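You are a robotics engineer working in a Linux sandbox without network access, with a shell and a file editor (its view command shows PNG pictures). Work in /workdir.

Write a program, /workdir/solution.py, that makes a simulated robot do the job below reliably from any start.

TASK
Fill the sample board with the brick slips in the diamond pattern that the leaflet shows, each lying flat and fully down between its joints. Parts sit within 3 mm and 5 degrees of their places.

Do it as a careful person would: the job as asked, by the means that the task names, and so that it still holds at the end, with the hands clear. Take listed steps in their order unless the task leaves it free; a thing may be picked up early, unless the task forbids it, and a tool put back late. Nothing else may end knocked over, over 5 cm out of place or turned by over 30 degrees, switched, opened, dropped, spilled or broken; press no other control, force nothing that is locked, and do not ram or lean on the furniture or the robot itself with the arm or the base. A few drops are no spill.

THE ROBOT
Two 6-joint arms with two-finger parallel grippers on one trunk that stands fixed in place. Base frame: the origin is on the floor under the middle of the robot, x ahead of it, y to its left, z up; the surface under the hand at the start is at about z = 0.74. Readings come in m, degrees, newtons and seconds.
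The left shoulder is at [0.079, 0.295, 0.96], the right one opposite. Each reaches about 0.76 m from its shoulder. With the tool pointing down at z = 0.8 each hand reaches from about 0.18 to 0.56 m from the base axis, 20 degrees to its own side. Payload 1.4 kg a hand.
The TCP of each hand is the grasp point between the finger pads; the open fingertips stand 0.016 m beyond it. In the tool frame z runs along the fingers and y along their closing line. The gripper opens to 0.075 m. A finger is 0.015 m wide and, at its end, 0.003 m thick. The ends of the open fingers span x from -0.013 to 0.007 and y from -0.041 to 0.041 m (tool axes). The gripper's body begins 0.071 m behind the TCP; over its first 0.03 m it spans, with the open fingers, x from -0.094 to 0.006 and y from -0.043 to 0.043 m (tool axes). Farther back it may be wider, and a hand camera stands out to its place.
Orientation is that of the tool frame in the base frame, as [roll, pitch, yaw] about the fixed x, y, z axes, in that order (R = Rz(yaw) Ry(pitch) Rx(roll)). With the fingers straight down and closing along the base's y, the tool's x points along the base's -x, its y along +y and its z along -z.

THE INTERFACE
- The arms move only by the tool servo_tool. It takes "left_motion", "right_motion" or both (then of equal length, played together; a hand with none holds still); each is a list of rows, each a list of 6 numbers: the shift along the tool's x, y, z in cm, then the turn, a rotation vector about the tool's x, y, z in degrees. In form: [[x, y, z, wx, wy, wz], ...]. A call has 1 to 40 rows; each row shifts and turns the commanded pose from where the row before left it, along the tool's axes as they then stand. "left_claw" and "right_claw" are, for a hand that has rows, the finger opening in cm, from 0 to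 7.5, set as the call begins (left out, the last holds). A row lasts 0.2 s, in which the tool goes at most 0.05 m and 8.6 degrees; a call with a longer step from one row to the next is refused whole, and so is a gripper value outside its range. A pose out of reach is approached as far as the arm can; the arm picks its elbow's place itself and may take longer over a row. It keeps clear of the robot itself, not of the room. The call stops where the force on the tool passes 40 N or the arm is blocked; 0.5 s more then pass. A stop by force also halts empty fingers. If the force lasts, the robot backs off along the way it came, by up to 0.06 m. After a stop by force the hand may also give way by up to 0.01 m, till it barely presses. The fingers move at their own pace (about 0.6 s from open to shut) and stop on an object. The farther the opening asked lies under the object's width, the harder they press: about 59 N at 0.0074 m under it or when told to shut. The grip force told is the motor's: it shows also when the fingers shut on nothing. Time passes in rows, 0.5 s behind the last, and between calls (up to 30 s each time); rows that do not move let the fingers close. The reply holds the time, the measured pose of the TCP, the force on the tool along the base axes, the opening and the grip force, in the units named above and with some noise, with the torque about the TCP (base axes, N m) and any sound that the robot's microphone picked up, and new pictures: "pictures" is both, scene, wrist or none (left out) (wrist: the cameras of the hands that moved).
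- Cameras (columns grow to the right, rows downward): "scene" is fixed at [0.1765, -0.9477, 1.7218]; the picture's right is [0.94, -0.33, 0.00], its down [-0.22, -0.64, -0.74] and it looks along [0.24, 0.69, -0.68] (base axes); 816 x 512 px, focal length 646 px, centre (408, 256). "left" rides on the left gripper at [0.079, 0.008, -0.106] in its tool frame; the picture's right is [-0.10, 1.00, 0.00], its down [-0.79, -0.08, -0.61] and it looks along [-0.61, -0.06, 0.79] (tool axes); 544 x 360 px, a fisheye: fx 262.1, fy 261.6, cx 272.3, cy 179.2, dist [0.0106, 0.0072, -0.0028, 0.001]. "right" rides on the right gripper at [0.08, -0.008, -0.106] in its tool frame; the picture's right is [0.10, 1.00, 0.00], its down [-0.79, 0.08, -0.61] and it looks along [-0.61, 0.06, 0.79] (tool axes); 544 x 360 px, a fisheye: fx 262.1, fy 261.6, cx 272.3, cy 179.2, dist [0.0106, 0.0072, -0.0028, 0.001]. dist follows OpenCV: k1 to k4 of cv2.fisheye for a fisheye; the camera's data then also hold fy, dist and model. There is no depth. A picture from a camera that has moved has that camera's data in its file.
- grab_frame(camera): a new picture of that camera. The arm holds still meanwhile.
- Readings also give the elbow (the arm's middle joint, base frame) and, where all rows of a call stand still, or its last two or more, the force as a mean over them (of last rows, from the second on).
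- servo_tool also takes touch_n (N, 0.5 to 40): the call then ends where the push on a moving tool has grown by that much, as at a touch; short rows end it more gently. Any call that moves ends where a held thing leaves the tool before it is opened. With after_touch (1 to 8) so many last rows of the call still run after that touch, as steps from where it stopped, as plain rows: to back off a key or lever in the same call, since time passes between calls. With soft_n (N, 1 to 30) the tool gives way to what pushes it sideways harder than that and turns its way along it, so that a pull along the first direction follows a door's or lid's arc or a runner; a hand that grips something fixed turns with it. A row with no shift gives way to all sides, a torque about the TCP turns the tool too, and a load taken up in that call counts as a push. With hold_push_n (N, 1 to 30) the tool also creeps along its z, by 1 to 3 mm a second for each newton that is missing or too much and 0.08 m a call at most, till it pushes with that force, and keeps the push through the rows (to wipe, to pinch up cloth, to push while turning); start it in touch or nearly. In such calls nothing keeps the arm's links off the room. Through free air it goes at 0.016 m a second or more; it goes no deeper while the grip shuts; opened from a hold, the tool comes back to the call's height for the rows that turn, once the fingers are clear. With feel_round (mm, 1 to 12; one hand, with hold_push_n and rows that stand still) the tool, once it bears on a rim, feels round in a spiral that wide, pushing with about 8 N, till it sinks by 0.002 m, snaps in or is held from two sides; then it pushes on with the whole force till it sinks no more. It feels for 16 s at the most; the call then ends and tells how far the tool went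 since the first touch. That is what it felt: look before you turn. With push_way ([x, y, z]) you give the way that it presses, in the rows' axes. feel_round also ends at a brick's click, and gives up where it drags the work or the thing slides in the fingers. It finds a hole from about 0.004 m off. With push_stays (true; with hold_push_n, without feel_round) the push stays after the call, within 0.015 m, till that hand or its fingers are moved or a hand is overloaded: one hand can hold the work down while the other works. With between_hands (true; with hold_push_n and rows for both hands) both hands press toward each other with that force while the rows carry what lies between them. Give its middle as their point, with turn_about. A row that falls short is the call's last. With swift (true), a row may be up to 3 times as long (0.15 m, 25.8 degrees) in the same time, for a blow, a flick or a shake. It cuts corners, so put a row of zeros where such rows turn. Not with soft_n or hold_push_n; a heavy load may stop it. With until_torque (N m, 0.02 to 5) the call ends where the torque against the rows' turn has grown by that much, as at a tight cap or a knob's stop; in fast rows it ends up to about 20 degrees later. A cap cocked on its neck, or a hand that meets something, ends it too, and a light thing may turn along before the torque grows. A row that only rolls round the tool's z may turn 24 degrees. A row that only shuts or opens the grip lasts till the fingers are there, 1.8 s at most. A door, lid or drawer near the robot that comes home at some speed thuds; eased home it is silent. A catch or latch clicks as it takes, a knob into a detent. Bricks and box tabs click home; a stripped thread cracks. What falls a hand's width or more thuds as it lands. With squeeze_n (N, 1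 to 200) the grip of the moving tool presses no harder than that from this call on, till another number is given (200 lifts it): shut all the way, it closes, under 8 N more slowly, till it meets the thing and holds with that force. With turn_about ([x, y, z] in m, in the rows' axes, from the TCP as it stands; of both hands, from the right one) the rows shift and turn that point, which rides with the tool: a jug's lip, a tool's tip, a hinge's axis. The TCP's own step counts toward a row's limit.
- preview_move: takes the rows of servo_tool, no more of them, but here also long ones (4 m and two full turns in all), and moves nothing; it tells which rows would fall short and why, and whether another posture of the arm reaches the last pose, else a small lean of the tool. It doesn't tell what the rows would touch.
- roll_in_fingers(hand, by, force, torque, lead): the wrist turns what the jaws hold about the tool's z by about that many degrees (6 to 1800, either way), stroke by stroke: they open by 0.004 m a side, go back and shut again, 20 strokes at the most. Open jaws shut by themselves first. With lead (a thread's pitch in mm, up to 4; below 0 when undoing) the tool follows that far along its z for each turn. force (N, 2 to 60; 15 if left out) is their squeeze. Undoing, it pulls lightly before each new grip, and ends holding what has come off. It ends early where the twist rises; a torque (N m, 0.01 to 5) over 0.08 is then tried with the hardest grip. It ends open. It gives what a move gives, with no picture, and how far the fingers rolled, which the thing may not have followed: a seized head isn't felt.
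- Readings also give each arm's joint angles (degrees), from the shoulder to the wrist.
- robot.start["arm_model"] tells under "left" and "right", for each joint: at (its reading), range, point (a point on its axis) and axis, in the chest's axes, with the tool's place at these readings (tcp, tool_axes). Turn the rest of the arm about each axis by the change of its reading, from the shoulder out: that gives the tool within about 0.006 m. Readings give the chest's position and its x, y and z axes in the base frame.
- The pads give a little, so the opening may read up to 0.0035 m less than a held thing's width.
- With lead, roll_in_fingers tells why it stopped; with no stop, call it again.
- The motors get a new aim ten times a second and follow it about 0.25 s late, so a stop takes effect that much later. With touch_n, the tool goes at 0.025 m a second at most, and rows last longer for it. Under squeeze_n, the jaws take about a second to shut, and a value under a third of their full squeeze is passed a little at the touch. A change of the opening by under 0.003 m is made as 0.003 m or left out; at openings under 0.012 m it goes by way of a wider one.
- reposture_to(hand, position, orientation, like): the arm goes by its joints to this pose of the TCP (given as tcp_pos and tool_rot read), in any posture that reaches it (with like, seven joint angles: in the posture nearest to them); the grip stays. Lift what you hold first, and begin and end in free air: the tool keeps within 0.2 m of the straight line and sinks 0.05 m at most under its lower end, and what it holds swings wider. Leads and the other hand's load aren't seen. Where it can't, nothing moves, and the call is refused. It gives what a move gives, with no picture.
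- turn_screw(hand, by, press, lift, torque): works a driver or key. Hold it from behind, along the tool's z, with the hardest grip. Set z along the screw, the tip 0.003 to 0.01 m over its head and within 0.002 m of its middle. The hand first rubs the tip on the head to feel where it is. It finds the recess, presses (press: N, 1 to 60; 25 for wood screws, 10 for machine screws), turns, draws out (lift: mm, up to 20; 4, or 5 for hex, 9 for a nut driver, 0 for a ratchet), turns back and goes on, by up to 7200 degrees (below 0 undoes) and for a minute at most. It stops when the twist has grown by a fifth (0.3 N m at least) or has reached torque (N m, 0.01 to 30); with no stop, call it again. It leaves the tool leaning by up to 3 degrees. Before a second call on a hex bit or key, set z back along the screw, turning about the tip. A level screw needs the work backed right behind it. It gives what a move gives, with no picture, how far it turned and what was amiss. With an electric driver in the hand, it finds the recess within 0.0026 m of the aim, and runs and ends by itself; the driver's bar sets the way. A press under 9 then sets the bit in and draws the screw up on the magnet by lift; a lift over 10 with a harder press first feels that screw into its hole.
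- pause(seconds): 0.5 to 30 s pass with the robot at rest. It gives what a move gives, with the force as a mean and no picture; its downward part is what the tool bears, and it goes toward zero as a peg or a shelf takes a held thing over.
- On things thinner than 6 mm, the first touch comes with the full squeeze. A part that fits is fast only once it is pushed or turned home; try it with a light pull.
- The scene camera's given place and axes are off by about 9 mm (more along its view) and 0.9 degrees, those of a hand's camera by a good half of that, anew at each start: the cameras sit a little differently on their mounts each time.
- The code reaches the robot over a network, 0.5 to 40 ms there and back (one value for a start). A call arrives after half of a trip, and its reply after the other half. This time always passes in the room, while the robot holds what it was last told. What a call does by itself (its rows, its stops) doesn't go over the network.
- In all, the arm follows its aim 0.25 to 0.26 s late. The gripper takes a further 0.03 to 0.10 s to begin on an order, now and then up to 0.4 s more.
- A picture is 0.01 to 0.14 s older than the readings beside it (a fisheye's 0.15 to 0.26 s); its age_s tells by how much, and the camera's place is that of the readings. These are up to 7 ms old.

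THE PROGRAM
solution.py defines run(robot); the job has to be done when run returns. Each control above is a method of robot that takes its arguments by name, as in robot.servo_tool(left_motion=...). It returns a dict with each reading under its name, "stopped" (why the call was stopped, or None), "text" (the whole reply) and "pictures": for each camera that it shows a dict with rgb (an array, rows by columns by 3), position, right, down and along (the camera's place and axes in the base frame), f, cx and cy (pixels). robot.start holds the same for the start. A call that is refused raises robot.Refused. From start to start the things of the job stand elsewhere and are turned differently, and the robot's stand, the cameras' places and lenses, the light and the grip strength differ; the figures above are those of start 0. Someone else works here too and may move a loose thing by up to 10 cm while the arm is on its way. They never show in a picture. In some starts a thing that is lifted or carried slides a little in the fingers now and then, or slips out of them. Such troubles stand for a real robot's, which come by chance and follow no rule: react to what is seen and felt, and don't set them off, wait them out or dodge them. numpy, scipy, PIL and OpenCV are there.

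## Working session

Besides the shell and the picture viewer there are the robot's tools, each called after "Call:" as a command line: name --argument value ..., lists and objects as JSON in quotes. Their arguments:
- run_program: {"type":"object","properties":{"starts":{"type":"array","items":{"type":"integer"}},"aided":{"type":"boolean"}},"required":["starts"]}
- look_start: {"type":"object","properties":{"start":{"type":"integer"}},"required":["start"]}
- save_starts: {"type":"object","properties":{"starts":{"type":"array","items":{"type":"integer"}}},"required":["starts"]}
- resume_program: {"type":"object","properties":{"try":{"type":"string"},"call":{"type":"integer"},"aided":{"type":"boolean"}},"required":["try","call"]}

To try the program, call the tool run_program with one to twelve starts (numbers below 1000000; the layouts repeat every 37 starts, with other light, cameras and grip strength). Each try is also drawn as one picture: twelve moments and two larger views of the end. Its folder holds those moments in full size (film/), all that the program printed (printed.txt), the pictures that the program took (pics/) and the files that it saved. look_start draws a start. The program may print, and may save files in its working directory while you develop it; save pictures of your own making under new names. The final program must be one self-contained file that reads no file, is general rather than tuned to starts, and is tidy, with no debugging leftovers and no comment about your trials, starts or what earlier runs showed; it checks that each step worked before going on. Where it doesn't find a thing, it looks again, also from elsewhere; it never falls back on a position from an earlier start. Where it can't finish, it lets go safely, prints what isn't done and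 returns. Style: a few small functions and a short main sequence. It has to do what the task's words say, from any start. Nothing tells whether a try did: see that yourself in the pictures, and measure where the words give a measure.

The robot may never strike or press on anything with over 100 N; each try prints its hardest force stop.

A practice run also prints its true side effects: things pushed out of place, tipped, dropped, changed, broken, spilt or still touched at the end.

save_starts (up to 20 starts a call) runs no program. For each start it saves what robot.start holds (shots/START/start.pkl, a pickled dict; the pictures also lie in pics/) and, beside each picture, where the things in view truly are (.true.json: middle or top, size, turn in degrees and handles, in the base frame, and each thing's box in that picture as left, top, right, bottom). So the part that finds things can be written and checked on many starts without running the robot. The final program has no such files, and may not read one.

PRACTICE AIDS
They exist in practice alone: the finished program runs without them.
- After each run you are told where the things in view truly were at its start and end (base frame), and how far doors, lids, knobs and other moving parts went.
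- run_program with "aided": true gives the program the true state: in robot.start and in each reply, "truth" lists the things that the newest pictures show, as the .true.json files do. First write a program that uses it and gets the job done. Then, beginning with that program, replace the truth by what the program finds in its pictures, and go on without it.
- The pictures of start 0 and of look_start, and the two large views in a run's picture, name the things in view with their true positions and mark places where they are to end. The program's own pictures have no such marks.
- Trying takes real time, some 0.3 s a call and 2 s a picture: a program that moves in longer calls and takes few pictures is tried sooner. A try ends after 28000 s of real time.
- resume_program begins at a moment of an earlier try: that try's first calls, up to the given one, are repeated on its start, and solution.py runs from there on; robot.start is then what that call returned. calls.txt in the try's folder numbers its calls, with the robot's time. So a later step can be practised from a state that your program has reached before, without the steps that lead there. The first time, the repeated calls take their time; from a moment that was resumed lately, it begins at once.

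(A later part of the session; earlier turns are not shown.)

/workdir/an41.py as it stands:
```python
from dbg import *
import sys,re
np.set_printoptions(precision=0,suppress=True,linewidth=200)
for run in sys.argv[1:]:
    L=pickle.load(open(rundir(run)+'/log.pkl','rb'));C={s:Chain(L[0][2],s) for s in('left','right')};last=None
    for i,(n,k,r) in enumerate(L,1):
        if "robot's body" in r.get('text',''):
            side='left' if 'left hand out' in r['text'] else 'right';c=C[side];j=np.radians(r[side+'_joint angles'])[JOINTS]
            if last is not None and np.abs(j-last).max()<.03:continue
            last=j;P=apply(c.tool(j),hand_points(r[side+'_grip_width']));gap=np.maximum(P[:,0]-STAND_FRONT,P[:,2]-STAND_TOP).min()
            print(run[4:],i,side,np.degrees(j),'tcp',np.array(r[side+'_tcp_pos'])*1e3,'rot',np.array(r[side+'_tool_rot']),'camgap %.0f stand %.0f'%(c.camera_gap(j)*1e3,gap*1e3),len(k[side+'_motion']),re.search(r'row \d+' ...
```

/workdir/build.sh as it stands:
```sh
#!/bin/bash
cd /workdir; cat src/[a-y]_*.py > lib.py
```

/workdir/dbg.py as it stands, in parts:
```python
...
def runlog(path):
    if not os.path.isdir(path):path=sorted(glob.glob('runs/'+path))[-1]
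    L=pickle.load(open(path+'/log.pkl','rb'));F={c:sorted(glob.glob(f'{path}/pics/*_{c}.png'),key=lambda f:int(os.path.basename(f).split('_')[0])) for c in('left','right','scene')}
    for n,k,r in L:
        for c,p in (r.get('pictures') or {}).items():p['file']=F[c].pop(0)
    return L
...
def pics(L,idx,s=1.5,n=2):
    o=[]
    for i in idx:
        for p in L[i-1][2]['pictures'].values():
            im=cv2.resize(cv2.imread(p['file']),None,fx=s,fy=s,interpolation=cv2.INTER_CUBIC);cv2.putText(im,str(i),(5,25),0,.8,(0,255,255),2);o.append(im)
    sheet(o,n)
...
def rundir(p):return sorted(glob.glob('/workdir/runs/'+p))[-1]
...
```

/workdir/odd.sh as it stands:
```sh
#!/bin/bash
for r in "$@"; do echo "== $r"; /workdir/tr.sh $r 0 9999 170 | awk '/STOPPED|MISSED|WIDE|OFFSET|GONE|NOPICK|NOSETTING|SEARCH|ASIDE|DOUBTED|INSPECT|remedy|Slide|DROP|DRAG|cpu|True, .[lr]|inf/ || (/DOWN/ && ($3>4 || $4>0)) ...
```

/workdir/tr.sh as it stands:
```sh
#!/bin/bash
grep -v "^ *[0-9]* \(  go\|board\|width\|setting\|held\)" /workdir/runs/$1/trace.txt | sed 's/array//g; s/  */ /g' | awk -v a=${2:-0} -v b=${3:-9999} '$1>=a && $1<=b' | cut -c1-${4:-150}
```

Call:
run_program --starts '[130,118,75,76,82,85]'

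```text
start 130: the program ran to its end; ended at 967 s after 475 calls; force stops 0; side effects: none; picture: runs/034_start130/film.png
truly, at the start (base frame, m): red brick slip middle [0.512, -0.251, 0.75], turned -180.0 degrees; yellow brick slip middle [0.29, 0.464, 0.75], turned -86.0 degrees; red brick slip middle [0.183, -0.365, 0.75], turned -101.0 degrees; red half slip middle [0.495, -0.349, 0.75], turned -72.0 degrees; grey brick slip middle [0.298, 0.315, 0.75], turned -90.0 degrees; grey brick slip middle [0.278, -0.232, 0.75], turned -95.0 degrees; red half slip middle [0.444, 0.453, 0.75], turned -89.0 degrees; grey brick slip middle [0.279, -0.395, 0.75], turned 59.0 degrees; grey brick slip middle [0.378, -0.221, 0.75], turned -108.0 degrees; red half slip middle [0.378, -0.33, 0.75], turned -90.0 degrees; grey brick slip middle [0.462, 0.332, 0.75], turned -103.0 degrees; grey brick slip middle [0.199, -0.231, 0.75], turned -87.0 degrees; red half slip middle [0.364, 0.432, 0.75], turned -78.0 degrees; red brick slip middle [0.37, 0.308, 0.75], turned -93.0 degrees; yellow brick slip middle [0.186, 0.324, 0.75], turned -80.0 degrees; red brick slip middle [0.19, 0.462, 0.75], turned -103.0 degrees
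truly, at the end (base frame, m): red brick slip middle [0.446, -0.06, 0.762], turned -90.0 degrees; yellow brick slip middle [0.446, 0.05, 0.762], turned 90.0 degrees; red brick slip middle [0.205, 0.159, 0.762], turned 90.0 degrees; red half slip middle [0.384, -0.088, 0.762], turned 90.0 degrees; grey brick slip middle [0.385, 0.105, 0.762], turned -90.0 degrees; grey brick slip middle [0.325, 0.16, 0.762], turned -90.0 degrees; red half slip middle [0.385, 0.187, 0.762], turned 90.0 degrees; grey brick slip middle [0.265, -0.004, 0.762], turned 90.0 degrees; grey brick slip middle [0.324, -0.059, 0.762], turned -90.0 degrees; red half slip middle [0.265, -0.087, 0.762], turned 90.0 degrees; grey brick slip middle [0.384, -0.005, 0.762], turned 90.0 degrees; grey brick slip middle [0.265, 0.106, 0.762], turned 90.0 degrees; red half slip middle [0.265, 0.187, 0.762], turned -90.0 degrees; red brick slip middle [0.205, -0.06, 0.762], turned -90.0 degrees; yellow brick slip middle [0.206, 0.05, 0.762], turned -90.0 degrees; red brick slip middle [0.445, 0.16, 0.762], turned 91.0 degrees

start 118: the program ran to its end; ended at 957 s after 463 calls; force stops 0; side effects: none; picture: runs/034_start118/film.png
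truly, at the start (base frame, m): red brick slip middle [0.504, -0.214, 0.75], turned -105.0 degrees; yellow brick slip middle [0.297, 0.458, 0.75], turned -81.0 degrees; red brick slip middle [0.184, -0.353, 0.75], turned -107.0 degrees; red half slip middle [0.472, -0.36, 0.75], turned -72.0 degrees; grey brick slip middle [0.283, 0.325, 0.75], turned -97.0 degrees; grey brick slip middle [0.297, -0.201, 0.75], turned -85.0 degrees; red half slip middle [0.543, 0.353, 0.75], turned -94.0 degrees; grey brick slip middle [0.279, -0.359, 0.75], turned -92.0 degrees; grey brick slip middle [0.377, -0.197, 0.75], turned -88.0 degrees; red half slip middle [0.363, -0.313, 0.75], turned -92.0 degrees; grey brick slip middle [0.442, 0.303, 0.75], turned -86.0 degrees; grey brick slip middle [0.197, -0.211, 0.75], turned -84.0 degrees; red half slip middle [0.431, 0.406, 0.75], turned -105.0 degrees; red brick slip middle [0.36, 0.33, 0.75], turned -92.0 degrees; yellow brick slip middle [0.198, 0.301, 0.75], turned -80.0 degrees; red brick slip middle [0.182, 0.474, 0.75], turned -68.0 degrees
truly, at the end (base frame, m): red brick slip middle [0.444, -0.059, 0.762], turned 90.0 degrees; yellow brick slip middle [0.445, 0.049, 0.762], turned -90.0 degrees; red brick slip middle [0.205, -0.06, 0.762], turned -90.0 degrees; red half slip middle [0.384, -0.087, 0.762], turned 90.0 degrees; grey brick slip middle [0.385, 0.104, 0.762], turned -90.0 degrees; grey brick slip middle [0.325, 0.16, 0.762], turned -90.0 degrees; red half slip middle [0.385, 0.187, 0.762], turned 90.0 degrees; grey brick slip middle [0.264, -0.004, 0.762], turned 90.0 degrees; grey brick slip middle [0.326, -0.06, 0.762], turned 90.0 degrees; red half slip middle [0.265, 0.187, 0.762], turned 90.0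 degrees; grey brick slip middle [0.385, -0.005, 0.762], turned -90.0 degrees; grey brick slip middle [0.265, 0.106, 0.762], turned 90.0 degrees; red half slip middle [0.265, -0.087, 0.762], turned 90.0 degrees; red brick slip middle [0.446, 0.16, 0.762], turned -90.0 degrees; yellow brick slip middle [0.205, 0.049, 0.762], turned -90.0 degrees; red brick slip middle [0.204, 0.16, 0.762], turned -90.0 degrees

start 75: the program ran to its end; ended at 953 s after 476 calls; force stops 0; side effects: none; picture: runs/034_start75/film.png
truly, at the start (base frame, m): red brick slip middle [0.498, -0.316, 0.75], turned -81.0 degrees; yellow brick slip middle [0.333, 0.368, 0.75], turned -85.0 degrees; red brick slip middle [0.24, -0.482, 0.75], turned -94.0 degrees; red half slip middle [0.565, -0.429, 0.75], turned -104.0 degrees; grey brick slip middle [0.332, 0.234, 0.75], turned -94.0 degrees; grey brick slip middle [0.336, -0.326, 0.75], turned -91.0 degrees; red half slip middle [0.585, 0.323, 0.75], turned -103.0 degrees; grey brick slip middle [0.335, -0.477, 0.75], turned -73.0 degrees; grey brick slip middle [0.42, -0.306, 0.75], turned -83.0 degrees; red half slip middle [0.469, -0.469, 0.75], turned 33.0 degrees; grey brick slip middle [0.586, 0.166, 0.75], turned -86.0 degrees; grey brick slip middle [0.235, -0.335, 0.75], turned -120.0 degrees; red half slip middle [0.459, 0.339, 0.75], turned -79.0 degrees; red brick slip middle [0.457, 0.216, 0.75], turned 64.0 degrees; yellow brick slip middle [0.247, 0.213, 0.75], turned -87.0 degrees; red brick slip middle [0.228, 0.386, 0.75], turned -85.0 degrees
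truly, at the end (base frame, m): red brick slip middle [0.496, -0.161, 0.762], turned -90.0 degrees; yellow brick slip middle [0.255, -0.05, 0.762], turned -90.0 degrees; red brick slip middle [0.254, -0.16, 0.762], turned 90.0 degrees; red half slip middle [0.315, -0.187, 0.762], turned -90.0 degrees; grey brick slip middle [0.434, 0.004, 0.762], turned -90.0 degrees; grey brick slip middle [0.374, -0.161, 0.762], turned -90.0 degrees; red half slip middle [0.314, 0.088, 0.762], turned -90.0 degrees; grey brick slip middle [0.375, 0.06, 0.762], turned 90.0 degrees; grey brick slip middle [0.435, -0.105, 0.762], turned 90.0 degrees; red half slip middle [0.434, -0.188, 0.762], turned -90.0 degrees; grey brick slip middle [0.315, 0.005, 0.762], turned 89.0 degrees; grey brick slip middle [0.315, -0.105, 0.762], turned -90.0 degrees; red half slip middle [0.435, 0.087, 0.762], turned -90.0 degrees; red brick slip middle [0.496, 0.059, 0.762], turned 90.0 degrees; yellow brick slip middle [0.495, -0.051, 0.762], turned -90.0 degrees; red brick slip middle [0.255, 0.06, 0.762], turned -90.0 degrees

start 76: the program ran to its end; ended at 953 s after 495 calls; force stops 0; side effects: none; picture: runs/034_start76/film.png
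truly, at the start (base frame, m): red brick slip middle [0.501, -0.218, 0.75], turned -81.0 degrees; yellow brick slip middle [0.33, 0.445, 0.75], turned -99.0 degrees; red brick slip middle [0.228, -0.347, 0.75], turned -118.0 degrees; red half slip middle [0.575, -0.341, 0.75], turned -72.0 degrees; grey brick slip middle [0.332, 0.322, 0.75], turned -93.0 degrees; grey brick slip middle [0.34, -0.215, 0.75], turned 97.0 degrees; red half slip middle [0.513, 0.448, 0.75], turned 120.0 degrees; grey brick slip middle [0.321, -0.381, 0.75], turned -98.0 degrees; grey brick slip middle [0.422, -0.225, 0.75], turned -93.0 degrees; red half slip middle [0.453, -0.336, 0.75], turned -75.0 degrees; grey brick slip middle [0.508, 0.302, 0.75], turned -94.0 degrees; grey brick slip middle [0.235, -0.22, 0.75], turned -72.0 degrees; red half slip middle [0.414, 0.425, 0.75], turned -73.0 degrees; red brick slip middle [0.416, 0.324, 0.75], turned -94.0 degrees; yellow brick slip middle [0.222, 0.323, 0.75], turned -99.0 degrees; red brick slip middle [0.233, 0.466, 0.75], turned -99.0 degrees
truly, at the end (base frame, m): red brick slip middle [0.494, -0.06, 0.762], turned 90.0 degrees; yellow brick slip middle [0.496, 0.05, 0.762], turned 90.0 degrees; red brick slip middle [0.254, 0.161, 0.762], turned 90.0 degrees; red half slip middle [0.314, -0.087, 0.762], turned -90.0 degrees; grey brick slip middle [0.376, 0.159, 0.762], turned -90.0 degrees; grey brick slip middle [0.374, -0.06, 0.762], turned -90.0 degrees; red half slip middle [0.435, 0.187, 0.762], turned 91.0 degrees; grey brick slip middle [0.314, -0.005, 0.762], turned 90.0 degrees; grey brick slip middle [0.435, -0.005, 0.762], turned 90.0 degrees; red half slip middle [0.434, -0.087, 0.762], turned 90.0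 degrees; grey brick slip middle [0.436, 0.105, 0.762], turned -90.0 degrees; grey brick slip middle [0.315, 0.106, 0.762], turned 90.0 degrees; red half slip middle [0.315, 0.187, 0.762], turned -90.0 degrees; red brick slip middle [0.255, -0.06, 0.762], turned -90.0 degrees; yellow brick slip middle [0.255, 0.051, 0.762], turned 90.0 degrees; red brick slip middle [0.494, 0.16, 0.762], turned 90.0 degrees

start 82: the program ran to its end; ended at 759 s after 421 calls; force stops 0; side effects: none; picture: runs/034_start82/film.png
truly, at the start (base frame, m): red brick slip middle [0.494, -0.362, 0.75], turned -92.0 degrees; yellow brick slip middle [0.352, 0.298, 0.75], turned -88.0 degrees; red brick slip middle [0.26, -0.541, 0.75], turned -85.0 degrees; red half slip middle [0.459, -0.532, 0.75], turned 4.0 degrees; grey brick slip middle [0.342, 0.182, 0.75], turned -90.0 degrees; grey brick slip middle [0.329, -0.355, 0.75], turned -97.0 degrees; red half slip middle [0.584, 0.255, 0.75], turned 19.0 degrees; grey brick slip middle [0.338, -0.498, 0.75], turned -91.0 degrees; grey brick slip middle [0.421, -0.365, 0.75], turned -88.0 degrees; red half slip middle [0.428, -0.457, 0.75], turned -90.0 degrees; grey brick slip middle [0.504, 0.159, 0.75], turned -88.0 degrees; grey brick slip middle [0.217, -0.374, 0.75], turned -100.0 degrees; red half slip middle [0.499, 0.299, 0.75], turned -65.0 degrees; red brick slip middle [0.433, 0.148, 0.75], turned -94.0 degrees; yellow brick slip middle [0.248, 0.159, 0.75], turned -99.0 degrees; red brick slip middle [0.229, 0.333, 0.75], turned -117.0 degrees
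truly, at the end (base frame, m): red brick slip middle [0.496, -0.211, 0.762], turned -90.0 degrees; yellow brick slip middle [0.255, -0.101, 0.762], turned -90.0 degrees; red brick slip middle [0.255, -0.209, 0.762], turned -90.0 degrees; red half slip middle [0.435, -0.238, 0.762], turned -90.0 degrees; grey brick slip middle [0.376, 0.009, 0.762], turned -90.0 degrees; grey brick slip middle [0.315, -0.155, 0.762], turned 90.0 degrees; red half slip middle [0.316, 0.037, 0.762], turned -90.0 degrees; grey brick slip middle [0.375, -0.21, 0.762], turned -90.0 degrees; grey brick slip middle [0.435, -0.155, 0.762], turned -90.0 degrees; red half slip middle [0.315, -0.238, 0.762], turned -90.0 degrees; grey brick slip middle [0.434, -0.046, 0.762], turned -90.0 degrees; grey brick slip middle [0.315, -0.044, 0.762], turned -90.0 degrees; red half slip middle [0.435, 0.037, 0.762], turned -90.0 degrees; red brick slip middle [0.496, 0.009, 0.762], turned -90.0 degrees; yellow brick slip middle [0.495, -0.1, 0.762], turned -90.0 degrees; red brick slip middle [0.256, 0.009, 0.762], turned 90.0 degrees

start 85: the program ran to its end; ended at 877 s after 439 calls; force stops 0; side effects: none; picture: runs/034_start85/film.png
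truly, at the start (base frame, m): red brick slip middle [0.575, -0.353, 0.75], turned -106.0 degrees; yellow brick slip middle [0.393, 0.297, 0.75], turned -76.0 degrees; red brick slip middle [0.298, -0.519, 0.75], turned -76.0 degrees; red half slip middle [0.639, -0.468, 0.75], turned -101.0 degrees; grey brick slip middle [0.395, 0.16, 0.75], turned -91.0 degrees; grey brick slip middle [0.385, -0.369, 0.75], turned -89.0 degrees; red half slip middle [0.679, 0.264, 0.75], turned -96.0 degrees; grey brick slip middle [0.39, -0.547, 0.75], turned -95.0 degrees; grey brick slip middle [0.472, -0.353, 0.75], turned -86.0 degrees; red half slip middle [0.507, -0.475, 0.75], turned -63.0 degrees; grey brick slip middle [0.564, 0.141, 0.75], turned 8.0 degrees; grey brick slip middle [0.275, -0.355, 0.75], turned -99.0 degrees; red half slip middle [0.573, 0.264, 0.75], turned -102.0 degrees; red brick slip middle [0.471, 0.181, 0.75], turned -90.0 degrees; yellow brick slip middle [0.312, 0.166, 0.75], turned -86.0 degrees; red brick slip middle [0.285, 0.295, 0.75], turned -113.0 degrees
truly, at the end (base frame, m): red brick slip middle [0.546, -0.21, 0.762], turned -90.0 degrees; yellow brick slip middle [0.305, -0.1, 0.762], turned -90.0 degrees; red brick slip middle [0.305, -0.21, 0.762], turned -90.0 degrees; red half slip middle [0.366, -0.237, 0.762], turned -90.0 degrees; grey brick slip middle [0.425, 0.009, 0.762], turned -90.0 degrees; grey brick slip middle [0.424, -0.209, 0.762], turned -90.0 degrees; red half slip middle [0.365, 0.037, 0.762], turned -90.0 degrees; grey brick slip middle [0.485, -0.045, 0.762], turned 90.0 degrees; grey brick slip middle [0.485, -0.156, 0.762], turned -90.0 degrees; red half slip middle [0.485, -0.237, 0.762], turned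 -90.0 degrees; grey brick slip middle [0.364, -0.045, 0.762], turned -90.0 degrees; grey brick slip middle [0.366, -0.154, 0.762], turned -90.0 degrees; red half slip middle [0.485, 0.037, 0.762], turned 91.0 degrees; red brick slip middle [0.545, 0.01, 0.762], turned -90.0 degrees; yellow brick slip middle [0.546, -0.101, 0.762], turned -90.0 degrees; red brick slip middle [0.304, 0.009, 0.762], turned -90.0 degrees
```

```bash
cd /workdir; ./odd.sh 034_start130 034_start118 034_start75 034_start76 034_start82 034_start85 | grep -v "DRAG\|ASIDE\|Slide" | sed 's/hand out of reach, approached as far as the arm can//' | cut -c1-130; python an41.py 034_start130 034_start118
```

```text
== 034_start130
274 STOPPED None ["right : row 12 (row 12: the arm would meet the robot's body; short by 0.02 m and 0.0 degrees)"]
351 STOPPED None ["left : row 32 (row 32: the arm would meet the robot's body; short by 0.007 m and 6.0 degrees)"]
406 STOPPED None ["right : row 24 (row 24: the arm would meet the robot's body; short by 0.011 m and 5.0 degrees)"]
416 CHOSE red 4 5.126 ('Carry', True, 'right', ([ -97. , -398.1, -11.4, 0.3, -0.2, 79.3]))
418 CHOSE red 4 4.793 ('Carry', True, 'right', ([ -98.4, -399.1, -12.2, 0.3, 0.2, 79.2]))
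460 INSPECT
476 cpu 145.336
== 034_start118
268 STOPPED None ["right : row 12 (row 12: the arm would meet the robot's body; short by 0.008 m and 0.0 degrees)"]
384 STOPPED None ["right : row 24 (row 24: the arm would meet the robot's body; short by 0.012 m and 5.0 degrees)"]
450 INSPECT
464 cpu 140.793
== 034_start75
138 STOPPED stopped in row 7 (left hand): the held thing left the tool; the commanded pose is now the measured one []
139 GONE
162 DOWN 6.586 0 [ 0.1 -0.3 0. ]
328 NOPICK
435 STOPPED stopped in row 8 (left hand): the held thing left the tool; the commanded pose is now the measured one []
436 GONE
463 INSPECT
477 cpu 83.865
== 034_start76
150 CHOSE remedy 0.000 [ 59.9 54.9 2.8 9. 11.8 89.8] True [ 15.1 0. 0. ]
196 STOPPED stopped in row 9 (left hand): the held thing left the tool; the commanded pose is now the measured one []
197 GONE
236 STOPPED stopped in row 5 (right hand): the held thing left the tool; the commanded pose is now the measured one []
236 NOSETTING False
337 DOWN 7.300 0 [ 0.1 0. 0. ]
482 INSPECT
496 cpu 88.272
== 034_start82
410 INSPECT
422 cpu 53.417
== 034_start85
369 DOWN 7.674 0 [ 0.1 0.1 0. ]
428 INSPECT
440 cpu 69.419
start130 274 right [ 49. -10. 143.  44.  93. -42.] tcp [ 200. -194.  856.] rot [-176.    0.  -89.] camgap 122 stand 14 13 row 12
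start130 351 left [-25. -16. 147.  50.  90.  50.] tcp [201. 328. 857.] rot [ 179.   -1. -104.] camgap 122 stand 17 33 row 32
start130 406 right [-41. -12. 144.  46.  92.  43.] tcp [ 199. -389.  857.] rot [180.   3.  96.] camgap 115 stand 15 25 row 24
start118 268 right [ 49. -10. 139.  51.  91. -41.] tcp [ 195. -192.  871.] rot [-179.   -1.  -90.] camgap 123 stand 17 13 row 12
start118 384 right [-37. -15. 142.  54.  92.  48.] tcp [ 197. -370.  875.] rot [-178.    1.   95.] camgap 123 stand 20 25 row 24
```

```bash
cd /workdir && t() { awk -v a=$2 -v b=$3 '$1>=a && $1<=b' runs/$1/trace.txt | sed 's/array//g; s/  */ /g' | grep -v "board" | cut -c1-${4:-110}; echo; }; t 034_start76 139 162; t 034_start75 322 328; python - <<'EOF'
from dbg import *
L=runlog(rundir('034_start76'));idx=[i for i in range(140,162) if L[i-1][2].get('pictures')];print(idx);pics(L,idx[:4],1.4)
EOF
```

```text
139 go [ 1.2 2.2 0.5 0. -0.4 0.3] [-3.0, 1.8, -1.0]
140 go [ 0.2 0.4 1.1 0.1 0.1 -0.1] [-2.6, 1.2, -1.3]
141 go [ 2.2 -0.1 1. -0.2 -0.3 -0. ] [-0.5, -0.1, -1.1]
142 held False 0.864 66 [ 0.1 0. 0.1 0.8 -0.2 -0. ]
143 go [-2.5 2.7 -2.4 0.4 0.8 0. ] [2.1, -0.7, -2.8]
144 go [ 0.3 -0.4 0.9 -0.2 -0.4 -0.1] [0.2, -0.2, -2.2]
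144 off [-0.4 -0.4 13.9 -0.4 0.2 -0.1]
145 go [ 1.1 -0.2 3.7 -0.1 -0. -0. ] [-3.7, 1.8, 0.8]
145 DOWN -0.167 0 [ 0. -0.2 0. ]
148 CHECK grey 1 0.055 4 0.914 True 1.231 7.127
150 CHECK grey 1 0.055 4 0.808 True 0.914 7.810
150 scan 12 [('grey', 60, 55, 3, 9, 12, 90)]
150 CHOSE remedy 0.000 [ 59.9 54.9 2.8 9. 11.8 89.8] True [ 15.1 0. 0. ]
152 go [ 0.7 -2.9 2.4 -0. -0.1 0.3] [-0.7, 0.5, 0.2]
153 go [-0.5 0.1 0.4 -0.2 -0.1 -0.1] [-0.5, 0.5, -0.9]
154 go [-2.5 0.6 -1.9 0.3 0.5 0.1] [-1.5, 0.7, 1.2]
155 go [ 0.4 -0.7 -1.1 -0.1 -0.2 0.1] [0.6, 0.3, 0.3]
156 go [ 0.9 0. 1.3 -0.2 -0.4 -0.1] [-1.2, 1.0, -0.4]
159 CHECK grey 1 0.055 4 0.968 True 0.972 2.096
159 scan 11 []
159 CHOSE half 1 -0.399 ('Carry', False, 'right', ([ 199.6, -391.8, -12.9, 0.2, -0. , 109.1]))
162 scan 11 [('half', 202, -389, -15, 0, 0, 109), ('half', 81, -384, -13, 0, 0, 105)]
162 CHOSE half 1 -0.463 ('Carry', False, 'right', ([ 81.3, -384.3, -13.3, -0. , -0.2, 105.4]))

324 scan 5 [('half', 193, -378, -12, 0, 0, 77)]
324 CHOSE half 3 -0.519 ('Carry', False, 'right', ([ 192.8, -378.1, -12.2, 0.1, -0.2, 76.6]))
325 go [ 0.3 0.7 -0.8 0.1 0.3 -0.1] [-1.4, 0.8, 0.6]
326 go [-0.6 -0.7 2.4 -0.2 0. -0.1] [0.1, -0.1, -1.3]
327 go [-0.3 0.5 -2.4 -0.1 -0.2 0. ] [0.9, -0.6, 0.4]
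328 go [ 1.3 -0.3 7.1 0.1 -0.5 0.1] [0.8, 0.1, 2.1]
328 NOPICK

[142, 148, 150, 159]
```

View /workdir/v/a.png

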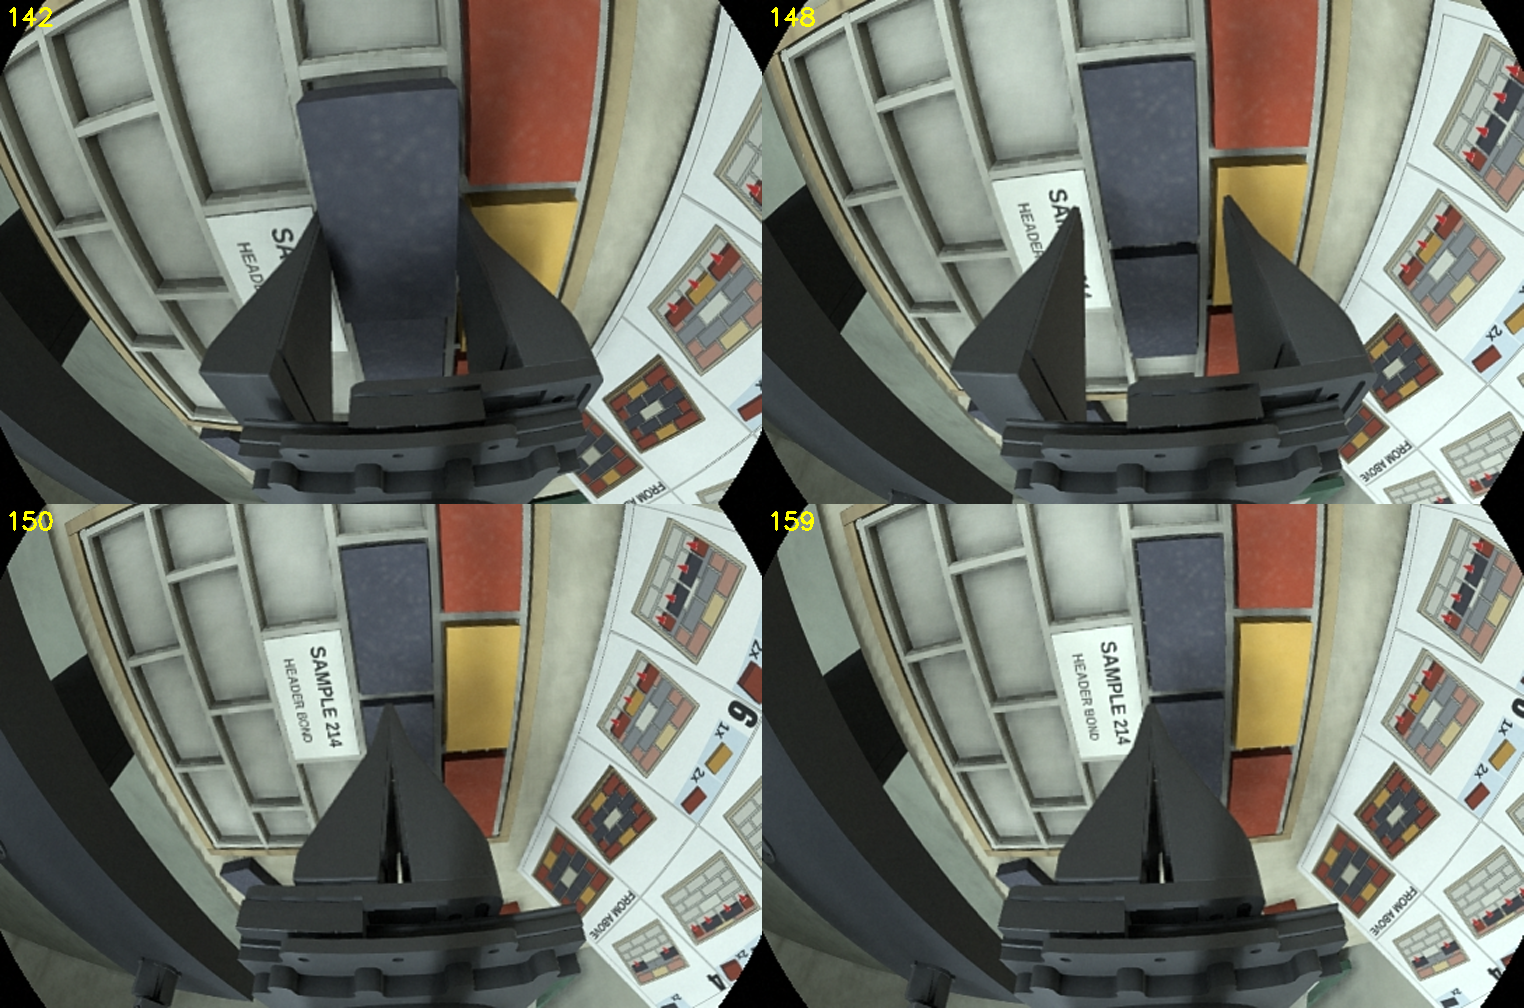

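```bash
cd /workdir && cat final.sh mk.sh && ls && ls src && wc -l src/*.py && grep -n "def best_gaze" -A45 src/*.py
```

```text
#!/bin/bash
cd /workdir; ./build.sh; grep -v '^ *trace(' lib.py > solution.py; python lint.py solution.py
#!/bin/bash
cd /workdir; ./build.sh; cat lib.py exp/rec.py > solution.py; python -c "import ast;ast.parse(open('solution.py').read())"
an1.py
an10.py
an11.py
an12.py
an13.py
an14.py
an15.py
an16.py
an17.py
an18.py
an19.py
an2.py
an20.py
an21.py
an22.py
an23.py
an24.py
an25.py
an26.py
an27.py
an28.py
an29.py
an3.py
an30.py
an31.py
an32.py
an33.py
an34.py
an35.py
an36.py
an37.py
an38.py
an39.py
an4.py
an40.py
an41.py
an5.py
an6.py
an7.py
an8.py
an9.py
bf.py
boards.pkl
build.sh
cal.pkl
dbg.py
ed.py
ev.py
ev2.py
ev3.py
ev4.py
ev5.py
ev6.py
exp
final.sh
finger.pkl
fit0.pkl
home.pkl
home2.pkl
kin.py
lay.py
lib.py
lint.py
mk.sh
mkd.sh
mko.sh
mkr.py
odd.sh
pics
reach.py
runs
shots
show.py
sim.py
solution.py
src
src_old
src_v1
src_v2
src_v3
src_v4
start0
t.py
t2.py
tk.py
tr.sh
v
a_geom.py
b_view.py
c_models.py
d_chain.py
e_finding.py
f_arm.py
g_plan.py
h_job.py
   77 src/a_geom.py
  151 src/b_view.py
  138 src/c_models.py
   83 src/d_chain.py
  234 src/e_finding.py
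  245 src/f_arm.py
  227 src/g_plan.py
  322 src/h_job.py
 1477 total
src/g_plan.py:219:def best_gaze(arm, point, distance):
src/g_plan.py-220-    """The hand's pose from which the camera looks down on a point, past the shut fingers."""
src/g_plan.py-221-    sight, options = unit(np.array([-0.3, 0, 1])), []
src/g_plan.py-222-    for yaw, slant in itertools.product((90, -90, 135, -135, 180), (0, 15, 30, -20)):
src/g_plan.py-223-        hand = frame(turn=-EY * slant * DEG) @ downward(np.zeros(3), yaw)
src/g_plan.py-224-        hand = shifted(hand, point - apply(hand, arm.mount[:3, 3] + distance * sight))
src/g_plan.py-225-        if not near_easel(hand, 0):
src/g_plan.py-226-            options.append((abs(slant) / 40 + 0.1 * (yaw != 90 * arm.sign), hand))
src/g_plan.py-227-    return least_strain(arm, options, 0)[1]
```

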